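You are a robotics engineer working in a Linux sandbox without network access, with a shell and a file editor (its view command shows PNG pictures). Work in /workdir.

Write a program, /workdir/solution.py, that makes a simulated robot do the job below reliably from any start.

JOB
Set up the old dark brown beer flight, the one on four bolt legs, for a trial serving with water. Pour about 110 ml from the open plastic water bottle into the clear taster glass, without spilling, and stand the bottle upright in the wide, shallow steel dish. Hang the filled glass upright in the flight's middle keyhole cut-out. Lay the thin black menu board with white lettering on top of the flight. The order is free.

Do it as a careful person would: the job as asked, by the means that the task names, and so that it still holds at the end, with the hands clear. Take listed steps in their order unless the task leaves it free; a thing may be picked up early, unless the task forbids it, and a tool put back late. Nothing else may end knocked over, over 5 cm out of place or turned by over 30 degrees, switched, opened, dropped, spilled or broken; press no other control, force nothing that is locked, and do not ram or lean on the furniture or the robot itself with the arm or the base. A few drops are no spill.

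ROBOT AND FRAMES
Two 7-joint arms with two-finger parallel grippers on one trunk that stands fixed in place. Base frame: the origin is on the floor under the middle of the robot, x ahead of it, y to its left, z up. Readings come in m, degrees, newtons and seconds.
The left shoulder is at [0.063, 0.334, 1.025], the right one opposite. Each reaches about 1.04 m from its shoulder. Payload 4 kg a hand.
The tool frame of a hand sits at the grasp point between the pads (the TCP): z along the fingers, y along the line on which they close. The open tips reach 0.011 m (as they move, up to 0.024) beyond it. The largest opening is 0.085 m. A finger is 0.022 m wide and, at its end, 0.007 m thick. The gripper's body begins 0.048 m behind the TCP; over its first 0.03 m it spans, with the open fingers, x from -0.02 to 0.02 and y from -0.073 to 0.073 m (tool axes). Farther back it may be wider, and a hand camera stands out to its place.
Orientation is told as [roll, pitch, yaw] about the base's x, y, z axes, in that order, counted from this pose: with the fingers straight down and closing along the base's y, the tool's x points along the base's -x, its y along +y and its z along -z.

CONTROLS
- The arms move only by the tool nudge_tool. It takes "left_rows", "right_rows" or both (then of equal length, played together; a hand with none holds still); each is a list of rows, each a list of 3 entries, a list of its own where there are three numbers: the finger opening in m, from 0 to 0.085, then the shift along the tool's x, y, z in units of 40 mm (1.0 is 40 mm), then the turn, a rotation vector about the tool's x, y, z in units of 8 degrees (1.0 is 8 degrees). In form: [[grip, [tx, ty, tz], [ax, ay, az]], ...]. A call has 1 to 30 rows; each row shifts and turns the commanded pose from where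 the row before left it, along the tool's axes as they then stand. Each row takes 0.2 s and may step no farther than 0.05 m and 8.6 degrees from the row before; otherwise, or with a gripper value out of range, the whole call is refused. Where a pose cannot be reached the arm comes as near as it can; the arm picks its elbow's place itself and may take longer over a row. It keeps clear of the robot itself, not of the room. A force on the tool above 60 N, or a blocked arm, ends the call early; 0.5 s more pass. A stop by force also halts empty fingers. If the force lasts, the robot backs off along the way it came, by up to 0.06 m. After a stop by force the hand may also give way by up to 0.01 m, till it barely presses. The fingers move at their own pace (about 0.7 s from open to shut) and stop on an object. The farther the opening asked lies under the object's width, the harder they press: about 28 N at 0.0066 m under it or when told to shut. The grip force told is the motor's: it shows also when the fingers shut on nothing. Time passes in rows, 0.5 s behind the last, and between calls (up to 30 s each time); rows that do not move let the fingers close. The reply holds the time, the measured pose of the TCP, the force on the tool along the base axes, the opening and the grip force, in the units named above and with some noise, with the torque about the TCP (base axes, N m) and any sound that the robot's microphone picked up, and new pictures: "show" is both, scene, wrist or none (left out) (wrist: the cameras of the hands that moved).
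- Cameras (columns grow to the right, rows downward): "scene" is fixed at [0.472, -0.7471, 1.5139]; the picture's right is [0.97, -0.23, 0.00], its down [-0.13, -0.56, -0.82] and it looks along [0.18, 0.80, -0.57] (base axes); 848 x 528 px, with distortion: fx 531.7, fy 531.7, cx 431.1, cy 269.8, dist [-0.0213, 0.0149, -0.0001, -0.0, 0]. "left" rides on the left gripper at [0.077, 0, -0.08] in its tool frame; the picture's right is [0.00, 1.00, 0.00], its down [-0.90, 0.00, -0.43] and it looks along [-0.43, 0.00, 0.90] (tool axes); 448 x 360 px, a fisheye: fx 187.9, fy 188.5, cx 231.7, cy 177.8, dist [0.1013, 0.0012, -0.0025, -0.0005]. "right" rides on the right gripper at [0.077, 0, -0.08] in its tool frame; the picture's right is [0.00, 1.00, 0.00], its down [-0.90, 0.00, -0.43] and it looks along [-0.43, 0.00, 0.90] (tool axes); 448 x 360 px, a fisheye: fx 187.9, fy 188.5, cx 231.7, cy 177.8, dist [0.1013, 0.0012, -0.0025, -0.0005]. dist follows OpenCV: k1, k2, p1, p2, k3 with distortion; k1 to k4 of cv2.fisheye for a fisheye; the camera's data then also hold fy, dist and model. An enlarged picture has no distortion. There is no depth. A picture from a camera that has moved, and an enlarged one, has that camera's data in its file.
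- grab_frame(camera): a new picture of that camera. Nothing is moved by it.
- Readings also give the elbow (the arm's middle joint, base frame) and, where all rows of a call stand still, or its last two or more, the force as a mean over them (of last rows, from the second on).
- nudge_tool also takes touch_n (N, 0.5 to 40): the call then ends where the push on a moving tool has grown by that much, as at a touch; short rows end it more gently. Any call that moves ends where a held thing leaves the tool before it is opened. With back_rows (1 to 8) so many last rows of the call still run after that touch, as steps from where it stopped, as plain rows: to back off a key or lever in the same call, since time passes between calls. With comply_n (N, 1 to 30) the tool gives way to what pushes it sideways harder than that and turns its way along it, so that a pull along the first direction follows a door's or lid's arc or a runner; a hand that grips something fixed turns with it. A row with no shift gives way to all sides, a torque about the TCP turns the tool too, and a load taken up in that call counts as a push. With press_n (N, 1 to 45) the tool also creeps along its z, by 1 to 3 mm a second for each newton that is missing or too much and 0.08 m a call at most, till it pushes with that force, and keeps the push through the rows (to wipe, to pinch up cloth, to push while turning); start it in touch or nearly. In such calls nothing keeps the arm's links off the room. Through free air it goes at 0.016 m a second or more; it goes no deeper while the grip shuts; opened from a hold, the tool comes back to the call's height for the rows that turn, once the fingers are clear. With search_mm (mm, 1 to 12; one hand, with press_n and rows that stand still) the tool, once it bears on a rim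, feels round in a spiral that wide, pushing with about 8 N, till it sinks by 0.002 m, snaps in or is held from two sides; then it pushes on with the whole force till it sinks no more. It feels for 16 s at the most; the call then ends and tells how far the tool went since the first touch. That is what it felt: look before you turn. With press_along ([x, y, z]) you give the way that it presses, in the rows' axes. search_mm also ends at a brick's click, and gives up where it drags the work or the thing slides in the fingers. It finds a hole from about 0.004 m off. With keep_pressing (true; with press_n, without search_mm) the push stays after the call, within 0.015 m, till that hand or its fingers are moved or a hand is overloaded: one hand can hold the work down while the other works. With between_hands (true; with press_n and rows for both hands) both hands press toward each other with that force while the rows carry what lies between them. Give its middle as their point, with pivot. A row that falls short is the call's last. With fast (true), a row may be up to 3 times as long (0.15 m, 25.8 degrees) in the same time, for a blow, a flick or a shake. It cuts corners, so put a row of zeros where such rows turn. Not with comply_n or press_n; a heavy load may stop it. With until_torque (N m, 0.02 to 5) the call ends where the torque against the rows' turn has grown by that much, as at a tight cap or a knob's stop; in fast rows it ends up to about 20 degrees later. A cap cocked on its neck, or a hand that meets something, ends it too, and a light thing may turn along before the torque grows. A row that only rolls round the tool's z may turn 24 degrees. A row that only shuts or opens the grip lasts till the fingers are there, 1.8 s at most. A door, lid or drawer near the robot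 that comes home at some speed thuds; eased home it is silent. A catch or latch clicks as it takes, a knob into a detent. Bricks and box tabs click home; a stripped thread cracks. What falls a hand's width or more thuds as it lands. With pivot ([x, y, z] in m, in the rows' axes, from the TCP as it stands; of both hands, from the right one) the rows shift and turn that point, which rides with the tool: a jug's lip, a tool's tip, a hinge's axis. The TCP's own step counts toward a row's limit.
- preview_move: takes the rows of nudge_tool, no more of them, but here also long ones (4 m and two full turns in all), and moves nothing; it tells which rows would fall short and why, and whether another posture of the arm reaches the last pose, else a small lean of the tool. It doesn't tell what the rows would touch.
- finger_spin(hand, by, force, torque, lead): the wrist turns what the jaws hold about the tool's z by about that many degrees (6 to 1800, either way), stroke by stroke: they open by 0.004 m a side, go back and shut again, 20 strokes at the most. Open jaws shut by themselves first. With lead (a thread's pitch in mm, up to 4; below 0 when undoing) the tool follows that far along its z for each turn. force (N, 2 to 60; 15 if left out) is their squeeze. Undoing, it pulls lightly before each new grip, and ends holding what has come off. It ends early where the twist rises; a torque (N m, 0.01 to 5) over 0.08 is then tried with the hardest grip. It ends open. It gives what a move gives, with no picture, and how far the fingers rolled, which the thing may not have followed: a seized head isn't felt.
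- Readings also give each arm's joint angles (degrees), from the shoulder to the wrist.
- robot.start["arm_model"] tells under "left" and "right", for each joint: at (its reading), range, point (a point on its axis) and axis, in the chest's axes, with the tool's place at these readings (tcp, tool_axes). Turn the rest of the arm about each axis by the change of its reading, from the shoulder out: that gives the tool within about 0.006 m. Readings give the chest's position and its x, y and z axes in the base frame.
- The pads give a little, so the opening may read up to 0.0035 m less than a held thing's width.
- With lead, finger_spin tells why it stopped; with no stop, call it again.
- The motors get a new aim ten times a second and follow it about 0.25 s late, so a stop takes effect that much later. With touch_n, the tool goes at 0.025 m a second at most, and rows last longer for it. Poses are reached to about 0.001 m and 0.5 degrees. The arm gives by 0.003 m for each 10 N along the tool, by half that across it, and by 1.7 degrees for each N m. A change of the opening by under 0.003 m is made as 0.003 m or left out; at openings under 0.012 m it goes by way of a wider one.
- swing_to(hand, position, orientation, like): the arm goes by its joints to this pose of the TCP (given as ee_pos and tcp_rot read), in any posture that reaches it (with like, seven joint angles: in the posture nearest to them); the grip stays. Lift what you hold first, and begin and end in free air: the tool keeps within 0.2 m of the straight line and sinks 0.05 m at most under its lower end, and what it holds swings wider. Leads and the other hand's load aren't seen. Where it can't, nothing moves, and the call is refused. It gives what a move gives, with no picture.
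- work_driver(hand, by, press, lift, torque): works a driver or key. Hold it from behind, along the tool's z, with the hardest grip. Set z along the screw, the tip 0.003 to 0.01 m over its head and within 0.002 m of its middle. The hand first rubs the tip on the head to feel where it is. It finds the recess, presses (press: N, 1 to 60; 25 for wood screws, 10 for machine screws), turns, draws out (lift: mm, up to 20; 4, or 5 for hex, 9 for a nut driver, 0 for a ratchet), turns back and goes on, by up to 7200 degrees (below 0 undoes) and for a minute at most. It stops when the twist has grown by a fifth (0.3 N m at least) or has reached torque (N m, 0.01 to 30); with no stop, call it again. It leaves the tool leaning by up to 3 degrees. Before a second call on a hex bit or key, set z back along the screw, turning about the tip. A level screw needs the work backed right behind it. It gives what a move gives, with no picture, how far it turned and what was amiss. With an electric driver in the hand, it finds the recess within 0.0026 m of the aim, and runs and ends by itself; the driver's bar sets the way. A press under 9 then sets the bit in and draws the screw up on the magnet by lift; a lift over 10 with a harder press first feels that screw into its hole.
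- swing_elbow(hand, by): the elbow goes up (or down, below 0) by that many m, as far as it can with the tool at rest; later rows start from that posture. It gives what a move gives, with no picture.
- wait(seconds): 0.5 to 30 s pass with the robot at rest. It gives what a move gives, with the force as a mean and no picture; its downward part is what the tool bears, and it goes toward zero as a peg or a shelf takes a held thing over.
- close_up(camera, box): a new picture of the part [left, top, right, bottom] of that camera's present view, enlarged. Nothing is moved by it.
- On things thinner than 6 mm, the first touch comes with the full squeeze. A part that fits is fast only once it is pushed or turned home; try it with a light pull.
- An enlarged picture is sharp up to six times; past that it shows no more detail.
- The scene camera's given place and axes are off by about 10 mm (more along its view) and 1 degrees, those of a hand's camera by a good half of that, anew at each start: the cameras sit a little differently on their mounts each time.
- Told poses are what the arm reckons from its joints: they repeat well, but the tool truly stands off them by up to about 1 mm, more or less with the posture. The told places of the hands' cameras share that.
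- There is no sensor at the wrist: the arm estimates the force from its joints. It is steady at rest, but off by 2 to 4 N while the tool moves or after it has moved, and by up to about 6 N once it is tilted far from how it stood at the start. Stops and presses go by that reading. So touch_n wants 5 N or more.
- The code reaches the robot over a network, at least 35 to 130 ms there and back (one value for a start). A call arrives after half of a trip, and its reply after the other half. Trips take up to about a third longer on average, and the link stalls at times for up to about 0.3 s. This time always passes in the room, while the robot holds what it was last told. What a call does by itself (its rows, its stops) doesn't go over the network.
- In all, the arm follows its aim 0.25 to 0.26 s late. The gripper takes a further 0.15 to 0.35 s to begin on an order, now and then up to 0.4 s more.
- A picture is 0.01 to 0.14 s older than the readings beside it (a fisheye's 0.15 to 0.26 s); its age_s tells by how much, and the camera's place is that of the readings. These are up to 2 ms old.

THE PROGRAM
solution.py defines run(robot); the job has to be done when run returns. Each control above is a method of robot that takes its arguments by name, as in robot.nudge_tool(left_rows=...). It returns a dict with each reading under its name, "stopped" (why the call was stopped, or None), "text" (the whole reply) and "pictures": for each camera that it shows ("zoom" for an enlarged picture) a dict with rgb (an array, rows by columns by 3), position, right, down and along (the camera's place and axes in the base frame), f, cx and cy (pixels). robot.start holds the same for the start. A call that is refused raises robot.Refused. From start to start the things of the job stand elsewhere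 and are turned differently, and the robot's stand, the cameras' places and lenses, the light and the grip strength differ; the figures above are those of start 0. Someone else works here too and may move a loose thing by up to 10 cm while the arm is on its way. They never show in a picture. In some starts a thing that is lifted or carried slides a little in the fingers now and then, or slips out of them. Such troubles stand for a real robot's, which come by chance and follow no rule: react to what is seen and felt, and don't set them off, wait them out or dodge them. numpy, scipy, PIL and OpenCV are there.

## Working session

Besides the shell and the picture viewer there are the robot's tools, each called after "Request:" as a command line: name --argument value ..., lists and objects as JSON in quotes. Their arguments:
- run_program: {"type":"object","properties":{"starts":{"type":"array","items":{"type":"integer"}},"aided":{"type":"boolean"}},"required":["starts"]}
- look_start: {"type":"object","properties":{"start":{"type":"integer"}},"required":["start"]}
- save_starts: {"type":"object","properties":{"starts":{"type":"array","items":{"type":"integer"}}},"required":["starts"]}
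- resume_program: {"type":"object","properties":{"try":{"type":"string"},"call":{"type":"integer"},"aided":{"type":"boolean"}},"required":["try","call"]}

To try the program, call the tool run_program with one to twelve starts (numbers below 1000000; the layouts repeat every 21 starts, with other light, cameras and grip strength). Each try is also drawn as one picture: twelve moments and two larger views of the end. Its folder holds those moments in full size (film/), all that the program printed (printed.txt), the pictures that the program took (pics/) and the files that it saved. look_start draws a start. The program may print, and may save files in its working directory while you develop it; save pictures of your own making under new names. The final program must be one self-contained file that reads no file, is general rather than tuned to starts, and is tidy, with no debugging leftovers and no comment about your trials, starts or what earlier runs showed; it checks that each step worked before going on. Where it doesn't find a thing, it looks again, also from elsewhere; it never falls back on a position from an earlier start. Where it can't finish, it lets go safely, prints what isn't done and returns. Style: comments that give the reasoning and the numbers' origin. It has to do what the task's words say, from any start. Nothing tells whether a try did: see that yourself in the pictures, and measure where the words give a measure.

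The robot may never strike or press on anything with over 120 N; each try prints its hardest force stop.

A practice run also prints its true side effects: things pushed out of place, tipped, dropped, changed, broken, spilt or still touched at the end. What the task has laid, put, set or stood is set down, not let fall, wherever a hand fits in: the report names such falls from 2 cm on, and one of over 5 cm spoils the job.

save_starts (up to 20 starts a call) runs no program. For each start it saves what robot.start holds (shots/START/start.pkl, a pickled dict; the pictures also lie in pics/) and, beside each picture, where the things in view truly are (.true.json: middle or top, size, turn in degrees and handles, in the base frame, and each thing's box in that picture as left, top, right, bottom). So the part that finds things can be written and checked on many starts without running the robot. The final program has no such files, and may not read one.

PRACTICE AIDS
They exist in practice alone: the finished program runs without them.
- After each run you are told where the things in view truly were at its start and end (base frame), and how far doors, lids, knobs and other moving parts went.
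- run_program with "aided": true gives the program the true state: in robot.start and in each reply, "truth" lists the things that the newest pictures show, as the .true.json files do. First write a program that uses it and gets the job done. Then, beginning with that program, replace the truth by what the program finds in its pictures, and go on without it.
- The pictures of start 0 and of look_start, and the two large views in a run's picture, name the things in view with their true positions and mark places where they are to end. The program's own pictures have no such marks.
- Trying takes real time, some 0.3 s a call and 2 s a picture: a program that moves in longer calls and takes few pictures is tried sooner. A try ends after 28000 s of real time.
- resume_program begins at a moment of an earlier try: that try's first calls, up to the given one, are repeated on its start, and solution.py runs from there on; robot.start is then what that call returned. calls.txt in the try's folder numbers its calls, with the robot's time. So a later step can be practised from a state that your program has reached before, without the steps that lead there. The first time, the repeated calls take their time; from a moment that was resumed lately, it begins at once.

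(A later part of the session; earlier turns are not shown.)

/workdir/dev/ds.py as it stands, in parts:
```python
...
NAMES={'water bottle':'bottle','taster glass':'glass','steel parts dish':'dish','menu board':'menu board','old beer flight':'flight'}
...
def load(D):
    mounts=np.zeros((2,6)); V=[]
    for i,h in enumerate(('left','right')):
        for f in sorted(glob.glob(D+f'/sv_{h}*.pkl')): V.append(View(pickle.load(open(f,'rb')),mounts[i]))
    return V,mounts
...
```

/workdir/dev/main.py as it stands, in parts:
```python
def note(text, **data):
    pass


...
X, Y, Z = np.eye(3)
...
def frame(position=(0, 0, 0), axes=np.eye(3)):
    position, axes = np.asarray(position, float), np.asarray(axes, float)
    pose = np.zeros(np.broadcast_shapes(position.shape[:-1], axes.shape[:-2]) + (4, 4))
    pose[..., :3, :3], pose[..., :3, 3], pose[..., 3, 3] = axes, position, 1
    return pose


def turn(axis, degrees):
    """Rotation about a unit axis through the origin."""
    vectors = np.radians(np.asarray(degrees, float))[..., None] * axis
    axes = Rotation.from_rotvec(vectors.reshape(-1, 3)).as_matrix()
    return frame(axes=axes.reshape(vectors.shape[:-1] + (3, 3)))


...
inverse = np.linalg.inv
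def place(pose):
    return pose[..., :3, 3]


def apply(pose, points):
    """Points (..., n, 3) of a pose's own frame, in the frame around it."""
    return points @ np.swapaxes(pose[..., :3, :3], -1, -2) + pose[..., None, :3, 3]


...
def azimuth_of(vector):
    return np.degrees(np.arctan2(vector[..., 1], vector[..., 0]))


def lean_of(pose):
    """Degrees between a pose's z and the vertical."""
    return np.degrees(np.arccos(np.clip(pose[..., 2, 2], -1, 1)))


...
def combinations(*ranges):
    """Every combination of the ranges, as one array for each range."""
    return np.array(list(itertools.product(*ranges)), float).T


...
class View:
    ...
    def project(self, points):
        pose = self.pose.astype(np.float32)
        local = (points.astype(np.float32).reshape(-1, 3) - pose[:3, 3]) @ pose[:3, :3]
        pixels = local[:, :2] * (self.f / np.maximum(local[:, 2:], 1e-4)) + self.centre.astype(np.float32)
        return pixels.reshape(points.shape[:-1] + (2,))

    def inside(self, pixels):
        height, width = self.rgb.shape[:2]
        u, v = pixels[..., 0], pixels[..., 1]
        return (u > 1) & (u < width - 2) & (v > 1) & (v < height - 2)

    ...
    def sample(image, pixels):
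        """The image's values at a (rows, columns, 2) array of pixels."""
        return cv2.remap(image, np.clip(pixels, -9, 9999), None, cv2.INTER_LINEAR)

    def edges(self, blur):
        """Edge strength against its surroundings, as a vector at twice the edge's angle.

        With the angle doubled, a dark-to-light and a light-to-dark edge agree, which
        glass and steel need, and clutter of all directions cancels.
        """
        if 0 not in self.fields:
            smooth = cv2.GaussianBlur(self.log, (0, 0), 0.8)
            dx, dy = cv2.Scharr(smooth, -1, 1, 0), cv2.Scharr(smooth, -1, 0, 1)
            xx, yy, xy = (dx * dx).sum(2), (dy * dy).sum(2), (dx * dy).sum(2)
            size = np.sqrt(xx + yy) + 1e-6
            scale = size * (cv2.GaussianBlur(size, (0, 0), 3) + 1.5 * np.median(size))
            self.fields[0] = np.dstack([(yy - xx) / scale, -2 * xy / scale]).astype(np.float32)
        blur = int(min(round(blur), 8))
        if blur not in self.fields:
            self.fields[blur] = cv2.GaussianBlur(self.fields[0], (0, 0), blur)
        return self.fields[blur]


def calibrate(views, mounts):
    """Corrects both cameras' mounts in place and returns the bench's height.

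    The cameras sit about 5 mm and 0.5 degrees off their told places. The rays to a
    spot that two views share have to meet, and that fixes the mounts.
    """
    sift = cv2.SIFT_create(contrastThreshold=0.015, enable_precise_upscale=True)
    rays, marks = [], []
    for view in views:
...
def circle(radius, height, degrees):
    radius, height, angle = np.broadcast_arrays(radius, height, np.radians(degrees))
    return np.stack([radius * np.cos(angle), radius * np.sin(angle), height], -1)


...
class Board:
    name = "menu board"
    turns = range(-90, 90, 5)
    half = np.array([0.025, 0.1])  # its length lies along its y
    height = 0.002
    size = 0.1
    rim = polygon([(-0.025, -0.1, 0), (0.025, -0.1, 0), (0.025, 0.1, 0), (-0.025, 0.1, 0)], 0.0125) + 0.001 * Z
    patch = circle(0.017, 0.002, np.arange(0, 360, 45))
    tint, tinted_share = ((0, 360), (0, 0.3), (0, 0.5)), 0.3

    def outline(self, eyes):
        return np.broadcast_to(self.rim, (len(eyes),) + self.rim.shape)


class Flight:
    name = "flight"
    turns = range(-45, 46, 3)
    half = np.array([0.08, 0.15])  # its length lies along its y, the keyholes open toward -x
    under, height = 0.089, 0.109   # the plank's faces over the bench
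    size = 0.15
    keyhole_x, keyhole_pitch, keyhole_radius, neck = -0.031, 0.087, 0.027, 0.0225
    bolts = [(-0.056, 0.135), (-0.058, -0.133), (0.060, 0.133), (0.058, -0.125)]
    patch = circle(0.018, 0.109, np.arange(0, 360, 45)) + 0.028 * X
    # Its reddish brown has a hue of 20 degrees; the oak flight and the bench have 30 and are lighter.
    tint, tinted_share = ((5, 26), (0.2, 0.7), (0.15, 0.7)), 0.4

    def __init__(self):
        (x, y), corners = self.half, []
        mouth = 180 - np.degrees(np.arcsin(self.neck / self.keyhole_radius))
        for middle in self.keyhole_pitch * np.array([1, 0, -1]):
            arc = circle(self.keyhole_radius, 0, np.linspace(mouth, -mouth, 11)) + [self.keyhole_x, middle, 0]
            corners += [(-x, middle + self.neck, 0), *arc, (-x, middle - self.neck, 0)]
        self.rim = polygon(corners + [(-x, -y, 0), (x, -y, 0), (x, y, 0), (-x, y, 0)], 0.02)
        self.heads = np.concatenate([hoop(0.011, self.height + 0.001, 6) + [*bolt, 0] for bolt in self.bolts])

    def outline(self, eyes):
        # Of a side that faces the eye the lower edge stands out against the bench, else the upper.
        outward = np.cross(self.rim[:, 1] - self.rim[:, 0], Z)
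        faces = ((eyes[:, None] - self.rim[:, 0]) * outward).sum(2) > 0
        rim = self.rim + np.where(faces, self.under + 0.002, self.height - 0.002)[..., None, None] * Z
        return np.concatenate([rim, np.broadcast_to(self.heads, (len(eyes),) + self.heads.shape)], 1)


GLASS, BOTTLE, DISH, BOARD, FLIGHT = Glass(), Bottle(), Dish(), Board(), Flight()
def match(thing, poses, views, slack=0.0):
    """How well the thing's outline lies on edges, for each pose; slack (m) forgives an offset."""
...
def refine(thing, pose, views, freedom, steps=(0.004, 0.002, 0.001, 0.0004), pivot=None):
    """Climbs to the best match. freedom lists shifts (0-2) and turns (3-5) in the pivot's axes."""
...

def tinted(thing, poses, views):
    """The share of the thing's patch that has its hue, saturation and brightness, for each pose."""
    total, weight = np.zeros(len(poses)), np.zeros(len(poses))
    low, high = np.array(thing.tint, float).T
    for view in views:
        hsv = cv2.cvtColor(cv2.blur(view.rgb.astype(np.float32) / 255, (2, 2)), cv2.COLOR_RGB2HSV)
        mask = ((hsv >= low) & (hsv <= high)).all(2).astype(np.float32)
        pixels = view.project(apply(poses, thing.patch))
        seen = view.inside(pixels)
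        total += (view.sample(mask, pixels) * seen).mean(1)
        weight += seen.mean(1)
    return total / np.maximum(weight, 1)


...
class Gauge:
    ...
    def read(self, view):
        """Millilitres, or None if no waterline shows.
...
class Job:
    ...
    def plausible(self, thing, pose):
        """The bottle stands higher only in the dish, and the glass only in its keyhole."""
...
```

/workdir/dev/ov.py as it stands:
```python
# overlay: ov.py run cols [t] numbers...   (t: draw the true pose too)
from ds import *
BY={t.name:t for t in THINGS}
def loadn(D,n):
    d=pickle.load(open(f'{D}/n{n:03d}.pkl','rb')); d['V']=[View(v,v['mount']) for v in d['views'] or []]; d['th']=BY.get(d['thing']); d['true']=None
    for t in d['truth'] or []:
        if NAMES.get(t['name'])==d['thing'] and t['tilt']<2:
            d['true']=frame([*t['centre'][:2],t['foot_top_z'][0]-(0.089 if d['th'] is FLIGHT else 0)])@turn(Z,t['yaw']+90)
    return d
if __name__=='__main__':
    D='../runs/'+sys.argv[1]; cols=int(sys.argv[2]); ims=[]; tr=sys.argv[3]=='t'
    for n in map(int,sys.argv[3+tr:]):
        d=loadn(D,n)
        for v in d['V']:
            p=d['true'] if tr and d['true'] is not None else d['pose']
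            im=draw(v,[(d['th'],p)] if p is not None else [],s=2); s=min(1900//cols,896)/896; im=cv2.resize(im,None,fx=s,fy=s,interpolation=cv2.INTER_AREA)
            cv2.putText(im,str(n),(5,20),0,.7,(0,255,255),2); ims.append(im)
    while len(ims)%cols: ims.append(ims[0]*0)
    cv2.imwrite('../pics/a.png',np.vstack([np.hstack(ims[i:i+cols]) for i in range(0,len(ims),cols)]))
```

View /workdir/pics/a.png

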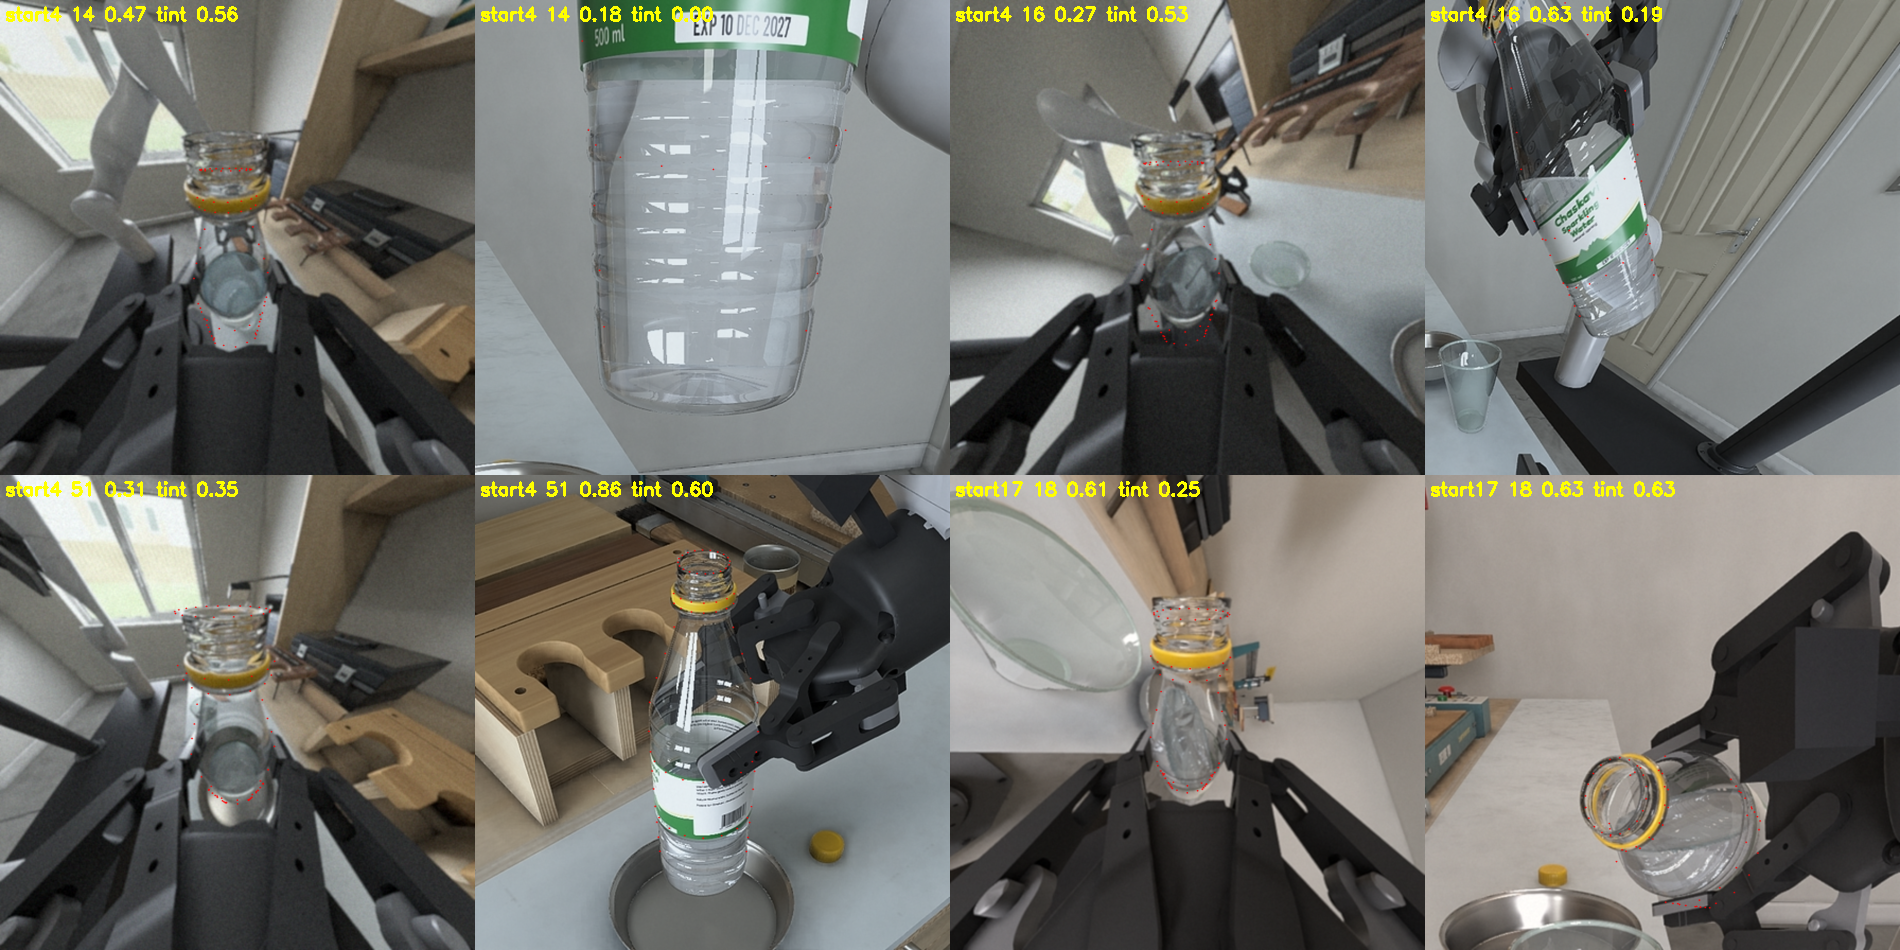

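```bash
cd /workdir; python3 - <<'E'
p='src/p2_vision.py'; s=open(p).read()
old=s[s.index('def tinted('):]
new='''def tinted(thing, poses, views, points=None):
    """The share of the thing's patch, or of other points, that has its colour, for each pose."""
    total, weight = np.zeros(len(poses)), np.zeros(len(poses))
    for view in views:
        pixels = view.project(apply(poses, thing.patch if points is None else points))
        seen = view.inside(pixels)
        total += (view.sample(view.mask(thing.tint), pixels) * seen).mean(1)
        weight += seen.mean(1)
    return total / np.maximum(weight, 1)


def search(thing, views, corner, opposite, level, plausible):
    """Poses and scores, the best first, of the thing standing at a level within a rectangle."""
    step = 0.005 if len(thing.turns) == 1 else 0.007
    x, y = np.meshgrid(*[np.arange(a, b, step) for a, b in zip(corner, opposite)])
    places, poses = frame(np.c_[x.ravel(), y.ravel(), np.full(x.size, level)]), []
    for angle in thing.turns:
        turned = places @ turn(Z, angle)
        poses.append(turned if thing.patch is None else turned[tinted(thing, turned, views) > thing.tinted_share])
    poses = np.concatenate(poses)
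    if len(poses) == 0:
        return []
    batches = np.array_split(poses, 1 + len(poses) // 1000)
    scores = np.concatenate([match(thing, batch, views, slack=0.6 * step) for batch in batches])
    found = []
    while len(found) < 6 and scores.max() > 0:
        pose = poses[scores.argmax()]
        scores[np.linalg.norm(place(poses) - place(pose), axis=1) < 0.015] = 0
        if plausible(pose):
            found.append(refine(thing, pose, views, [0, 1] if len(thing.turns) == 1 else [0, 1, 5]))
    return sorted(found, key=lambda entry: -entry[1])


def held_bottle(tool, pose, views):
    """Where the held bottle is, or None. The holding hand's view comes first.

    From 5 cm away the yellow ring shows its place to 1 mm, which is what a pour needs.
    The outline then only has to tell how the bottle has swivelled about the ring.
    """
    facing = azimuth_of(place(inverse(pose) @ views[0].pose))
    near, sides = facing + np.linspace(-70, 70, 9), facing + np.repeat([-75, 75], 5)
    on = np.r_[circle(0.0153, 0.198, near), circle(0.0153, 0.2005, near)]
    off = np.r_[circle(0.0157, 0.195, near), circle(0.0172, 0.199, sides)]
    for reach, step in ((0.026, 0.001), (0.002, 0.00025)):
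        steps = np.arange(-reach, reach + step / 2, step)
        poses = frame(combinations(steps, np.array([-2, -1, 0, 1, 2]) * step, steps).T @ tool[:3, :3].T) @ pose
        scores = tinted(BOTTLE, poses, views[:1], on) - tinted(BOTTLE, poses, views[:1], off)
        pose = frame(place(poses[scores > scores.max() - 0.02]).mean(0), pose[:3, :3])
    ring, swivel = apply(pose, 0.199 * Z[None])[0], np.arange(-15, 15.1, 0.5)
    poses = frame(ring) @ turn(tool[:3, 1], swivel) @ frame(-ring) @ pose
    note('ring %.2f' % scores.max())
    best = (match(BOTTLE, poses, views, slack=0.001) - abs(swivel) / 100).argmax()
    return poses[best] if scores.max() > 0.5 else None


def held_glass(tool, pose, views):
    """Where the held glass is, or None. It can slide any way along the pads and swivel between them."""
    steps = np.arange(-0.018, 0.0181, 0.0015)
    x, z, swivel = combinations(steps, steps, np.arange(-12, 12.1, 2))
    poses = tool @ frame(np.c_[x, 0 * x, z]) @ turn(Y, swivel) @ inverse(tool) @ pose
    best = (match(GLASS, poses, views, slack=0.001) - abs(swivel) / 200).argmax()
    pose, score = refine(GLASS, poses[best], views, [0, 1, 2, 4], steps=(0.001, 0.0004), pivot=tool)
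    note('glass score %.2f' % score)
    return pose if score > 0.25 else None
'''
s=s.replace(old,new)
s=s.replace('''        return self.fields[blur]

''','''        return self.fields[blur]

    def mask(self, tint):
        """1 where hue, saturation and brightness lie within the tint's bounds."""
        if tint not in self.fields:
            hsv = cv2.cvtColor(cv2.GaussianBlur(self.rgb.astype(np.float32) / 255, (0, 0), 0.6), cv2.COLOR_RGB2HSV)
            low, high = np.array(tint, float).T
            self.fields[tint] = ((hsv >= low) & (hsv <= high)).all(2).astype(np.float32)
        return self.fields[tint]

''')
s=s.replace('''    patch = circle(0.018, 0.109, np.arange(0, 360, 45)) + 0.028 * X
''','''    # The tongues between the keyholes and the plank's ends, which the menu board leaves bare.
    patch = combinations((-0.065, -0.035, -0.005), (-0.13, -0.0435, 0.0435, 0.13), (0.109,)).T
''')
s=s.replace('''    patch = circle(0.017, 0.002, np.arange(0, 360, 45))
''','''    patch = combinations((-0.016, 0.016), np.linspace(-0.08, 0.08, 4), (0.002,)).T  # beside its lettering
''')
open(p,'w').write(s)
E
cd dev; cat > t15.py <<'E'
from ov import *
import main
msg=[]; main.note=lambda t,**d: msg.append(t)
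for D in sys.argv[1:]:
    print(D); g0={}
    for f in sorted(glob.glob(f'../runs/{D}/n*.pkl')):
        d=pickle.load(open(f,'rb'))
        if d['tool'] is None or d['thing']=='menu board': continue
        d=loadn('../runs/'+D,int(f[-7:-4])); th=d['th']; g=g0.setdefault(th,d['grip'])
        t0=time.time(); p=(held_bottle if th is BOTTLE else held_glass)(d['tool'],d['tool']@inverse(g),d['V'])
        for t in d['truth'] or []:
            if NAMES.get(t['name'])==d['thing']:
                c=np.array([[0,0,th.height/2]]); T=inverse(d['tool'])
                if p is None: print('none',msg[-1]); continue
                tr=apply(T,np.array([t['centre']]))[0]*1000; fit=apply(T@p,c)[0]*1000
                print('  ',f[-7:-4],d['thing'],'true',tr.round(1),'err',(fit-tr).round(1),'tilt',t['tilt'],'lean %.1f'%lean_of(p),'top',(apply(T@p,2*c)[0]*1000).round(1),msg[-1],'%.1fs'%(time.time()-t0))
E
python3 t15.py 015_start0 016_start1 016_start2 016_start3 017_start4 017_start7 017_start9 017_start17
```

```text
015_start0
   016 bottle true [ 1.2  0.3 -0.4] err [-0.5  0.   2.1] tilt 0 lean 1.5 top [101.8   0.4 -32. ] ring 1.00 0.1s
   018 bottle true [ 0.8 -0.3 -0.7] err [0.2 0.8 2.7] tilt 0 lean 1.0 top [101.7   0.5 -32.6] ring 1.00 0.1s
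   020 bottle true [ 1.2 -0.1 -0.8] err [-0.1  0.5  1.6] tilt 45 lean 44.9 top [102.2   0.5 -33. ] ring 1.00 0.1s
   022 bottle true [ 1.4 -0.4 -0.7] err [0.9 1.3 3.9] tilt 70 lean 69.8 top [102.4   0.9 -33.2] ring 1.00 0.1s
   055 bottle true [1.4 0.4 0.1] err [-0.7  0.2  1. ] tilt 2 lean 0.1 top [102.    0.5 -31.8] ring 1.00 0.2s
   056 bottle true [ 1.5  0.2 -0.8] err [-0.7  0.3  2.7] tilt 0 lean 1.0 top [101.9   0.5 -31.9] ring 1.00 0.1s
   058 bottle true [ 1.  -0.2 -0.9] err [-0.2  0.6  2.1] tilt 1 lean 2.3 top [102.1   0.4 -31.8] ring 1.00 0.1s
   059 bottle true [ 1.6 -0.2 -0.6] err [-0.9  0.4  2.5] tilt 1 lean 1.8 top [101.7   0.2 -31.9] ring 1.00 0.1s
   061 bottle true [ 0.9 -0.3  0.2] err [-0.2  0.3  1.1] tilt 0 lean 1.9 top [102.    0.1 -31.5] ring 1.00 0.1s
   062 bottle true [ 0.8 -0.5 -0.1] err [0.2 0.8 2.2] tilt 1 lean 0.5 top [102.    0.3 -31.7] ring 1.00 0.1s
   064 bottle true [ 1.3 -0.4 -0. ] err [-0.6  0.9  1.5] tilt 0 lean 2.2 top [102.    0.4 -31.4] ring 1.00 0.1s
   065 bottle true [ 1.3 -0.6  0. ] err [-0.3  0.7  2. ] tilt 1 lean 1.7 top [102.    0.1 -31.8] ring 1.00 0.2s
   067 bottle true [ 1.6 -0.1 -0.9] err [-0.9  0.4  2.1] tilt 0 lean 1.8 top [102.    0.3 -31.7] ring 1.00 0.1s
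   068 bottle true [ 1.5 -0.2 -0.6] err [-0.9  0.2  2.4] tilt 1 lean 0.9 top [101.6  -0.  -31.9] ring 1.00 0.1s
016_start1
   016 bottle true [-14.2  -0.6   5.5] err [0.3 0.6 0.5] tilt 0 lean 0.2 top [ 86.2   0.  -30.4] ring 1.00 0.1s
   018 bottle true [-16.2  -0.4   9.6] err [0.9 0.9 2.7] tilt 2 lean 2.8 top [ 82.7   0.5 -29.4] ring 0.94 0.1s
   020 bottle true [-16.4  -0.9   9.1] err [-7.5  2.   7.1] tilt 45 lean 45.7 top [ 77.9   1.1 -15. ] ring 0.95 0.1s
   022 bottle true [-16.   -0.9   9.5] err [-7.9  2.1  5.8] tilt 70 lean 70.9 top [ 78.5   1.2 -14.1] ring 0.96 0.1s
   060 bottle true [-16.5  -0.8   8.8] err [-1.5 -0.2  3.4] tilt 3 lean 1.9 top [ 78.5  -1.  -32.8] ring 1.00 0.1s
   061 bottle true [-15.7  -0.9   9.5] err [-5.3  0.4  4.2] tilt 0 lean 2.6 top [ 76.6  -0.5 -28.8] ring 0.98 0.1s
016_start2
   016 bottle true [ 2.3  1.6 -0.4] err [ 1.3 -1.1  1.2] tilt 1 lean 0.6 top [104.    0.5 -34.8] ring 1.00 0.1s
   018 bottle true [ 1.6  1.2 -0.1] err [ 2.2 -1.3  1.2] tilt 1 lean 0.1 top [103.9  -0.  -35.3] ring 1.00 0.1s
   020 bottle true [ 1.2  1.3 -0.4] err [ 1.5 -0.9  0.2] tilt 45 lean 45.5 top [103.6   0.4 -34. ] ring 1.00 0.1s
   022 bottle true [ 0.5  0.9 -0. ] err [ 2.2 -0.7  0.8] tilt 70 lean 69.9 top [103.4   0.2 -33.9] ring 1.00 0.1s
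   058 bottle true [1.3 0.1 0.2] err [2.  0.4 0. ] tilt 1 lean 1.5 top [104.3   0.5 -33.6] ring 1.00 0.1s
   059 bottle true [1.7 1.4 0.6] err [ 1.6 -0.6 -0.2] tilt 0 lean 0.8 top [104.3   0.8 -33.5] ring 1.00 0.1s
   063 glass true [-25.9  -0.1  19.6] err [ 0.4  0.5 -2.6] tilt 1 lean 2.1 top [ 16.4   0.4 -14.7] glass score 0.63 0.3s
   065 glass true [-26.8   0.5  19. ] err [-0.6  1.1 -0.4] tilt 0 lean 0.6 top [ 15.9   1.6 -11.1] glass score 0.64 0.5s
   066 glass true [-26.8   0.1  19.7] err [0.5 1.3 0.5] tilt 4 lean 5.8 top [ 15.6   1.4 -11.5] glass score 0.60 0.4s
016_start3
   016 bottle true [-0.5 -0.1  0.7] err [4.9 2.5 5.3] tilt 1 lean 1.5 top [103.5   2.4 -33. ] ring 1.00 0.1s
   018 bottle true [1.6 0.1 1.4] err [0.4 2.3 1.2] tilt 0 lean 1.6 top [102.9   2.4 -31.2] ring 1.00 0.1s
   020 bottle true [0.8 0.4 2. ] err [0.8 1.8 0.6] tilt 45 lean 45.4 top [102.6   2.2 -31.3] ring 1.00 0.1s
   022 bottle true [0.8 0.8 1.7] err [1.3 1.5 4.3] tilt 70 lean 70.2 top [101.9   2.3 -31.3] ring 1.00 0.1s
   055 bottle true [ 1.6 -0.1  1.5] err [1.1 2.6 1.4] tilt 0 lean 1.1 top [103.4   2.5 -31.8] ring 0.99 0.1s
   056 bottle true [ 1.1 -0.1  1.9] err [0.4 2.5 1.4] tilt 0 lean 2.1 top [102.8   2.4 -29.6] ring 1.00 0.1s
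   060 glass true [-27.5  -0.1  21.8] err [-0.2  0.5 -2.1] tilt 0 lean 0.5 top [ 15.1   0.4 -10.8] glass score 0.75 0.2s
   062 glass true [-27.5   0.5  21.2] err [ 0.2  0.1 -1.4] tilt 0 lean 1.4 top [ 14.9   0.6 -11.4] glass score 0.65 0.5s
   063 glass true [-28.2  -0.4  21.6] err [ 0.8  1.  -1.6] tilt 1 lean 0.3 top [ 15.    0.6 -10.9] glass score 0.58 0.5s
017_start4
   014 bottle true [-17.1  -0.1   9.2] err [-3.4  1.6  3.1] tilt 2 lean 0.0 top [ 79.6   1.5 -24.1] ring 1.00 0.1s
   016 bottle true [-16.8   0.2   9.3] err [-3.7  0.6  5.8] tilt 42 lean 42.1 top [ 79.6   0.8 -21.3] ring 1.00 0.1s
   018 bottle true [-17.4  -0.5   9.4] err [-4.1  0.8  5.3] tilt 67 lean 67.9 top [ 79.5   0.2 -19.1] ring 1.00 0.1s
   051 bottle true [-17.   -0.9  10. ] err [-2.8  2.2  1.1] tilt 0 lean 1.8 top [ 80.3   1.3 -25.3] ring 0.96 0.1s
   052 bottle true [-16.7   0.    9.3] err [-4.   1.1  3.2] tilt 0 lean 2.1 top [ 79.3   1.1 -23.9] ring 1.00 0.1s
017_start7
   014 bottle true [-15.8  -0.2   5.5] err [-0.8  0.5  3.9] tilt 1 lean 2.5 top [ 81.8   0.3 -31.4] ring 1.00 0.1s
   016 bottle true [-15.6  -0.1   5.9] err [-3.3 -0.2 -0.2] tilt 45 lean 45.5 top [ 81.8  -0.3 -29. ] ring 1.00 0.1s
   018 bottle true [-16.    0.1   6.1] err [-3.9  0.5 -0.3] tilt 70 lean 70.3 top [ 81.4   0.6 -27.1] ring 1.00 0.1s
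   052 bottle true [-16.5  -0.4   9.7] err [-2.6  0.7  0.2] tilt 3 lean 2.2 top [ 79.4   0.3 -30.8] ring 1.00 0.1s
   053 bottle true [-16.2   0.3   9.7] err [-3.3  0.1  0.4] tilt 0 lean 1.0 top [ 78.9   0.4 -30.7] ring 1.00 0.1s
   058 glass true [-19.5   0.2   9.5] err [-1.7  2.2 -0.4] tilt 1 lean 0.2 top [ 21.6   2.4 -21.3] glass score 0.55 0.4s
   059 glass true [-20.5   1.    9.6] err [ 2.3 -0.   0.8] tilt 1 lean 1.8 top [ 23.7   1.  -21.2] glass score 0.67 0.3s
017_start9
   014 bottle true [-16.7  -0.5   0.9] err [ 0.1 -0.6  3.1] tilt 0 lean 0.6 top [ 83.2  -1.2 -33.3] ring 0.95 0.1s
   016 bottle true [-18.   -0.1   1.2] err [-0.6 -1.2  1.3] tilt 45 lean 45.0 top [ 81.8  -1.2 -33.1] ring 0.99 0.1s
   018 bottle true [-17.1   0.    0.7] err [-1.9 -0.4  3. ] tilt 70 lean 69.8 top [ 81.1  -0.4 -32.7] ring 0.94 0.1s
   053 bottle true [-26.3  -0.4   2.6] err [-0.2 -1.   1.1] tilt 3 lean 2.3 top [ 71.9  -1.4 -37.1] ring 0.91 0.1s
   054 bottle true [-26.6   0.    3.6] err [-0.  -1.5 -1. ] tilt 1 lean 0.2 top [ 72.1  -1.5 -37.3] ring 0.92 0.1s
   061 glass true [-26.8   0.8  19.9] err [-0.1 -0.8 -0.6] tilt 1 lean 0.8 top [ 15.6   0.  -11.5] glass score 0.56 0.3s
   062 glass true [-27.2   0.9  19.8] err [ 0.2 -0.9 -0.4] tilt 0 lean 0.4 top [ 15.7  -0.  -11.2] glass score 0.58 0.3s
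017_start17
   014 bottle true [-15.1   0.4   6.3] err [-2.  -0.6  1. ] tilt 0 lean 2.0 top [ 84.3  -0.2 -25.6] ring 1.00 0.1s
   016 bottle true [-14.5   0.4   5.5] err [-1.  -0.2  4. ] tilt 45 lean 44.9 top [ 84.5   0.2 -26.9] ring 1.00 0.1s
   018 bottle true [-14.9  -0.1   5.6] err [-0.6  0.9  6.7] tilt 70 lean 69.5 top [ 84.    0.8 -25.9] ring 1.00 0.1s
   052 bottle true [-14.8   0.2   5.5] err [-1.5 -0.6  2.7] tilt 3 lean 3.4 top [ 84.   -0.4 -27.4] ring 1.00 0.1s
   053 bottle true [-15.5   0.4   5.5] err [-1.1 -1.2  2.6] tilt 1 lean 0.0 top [ 83.8  -0.9 -27.5] ring 1.00 0.1s
   060 glass true [-27.6  -1.5  20.8] err [ 0.3  1.9 -0.5] tilt 0 lean 1.4 top [ 14.8   0.4 -11. ] glass score 0.54 0.5s
   061 glass true [-27.8  -0.8  20.7] err [-0.4  1.4  0.6] tilt 0 lean 0.3 top [14.8  0.6 -8.7] glass score 0.47 0.4s
```

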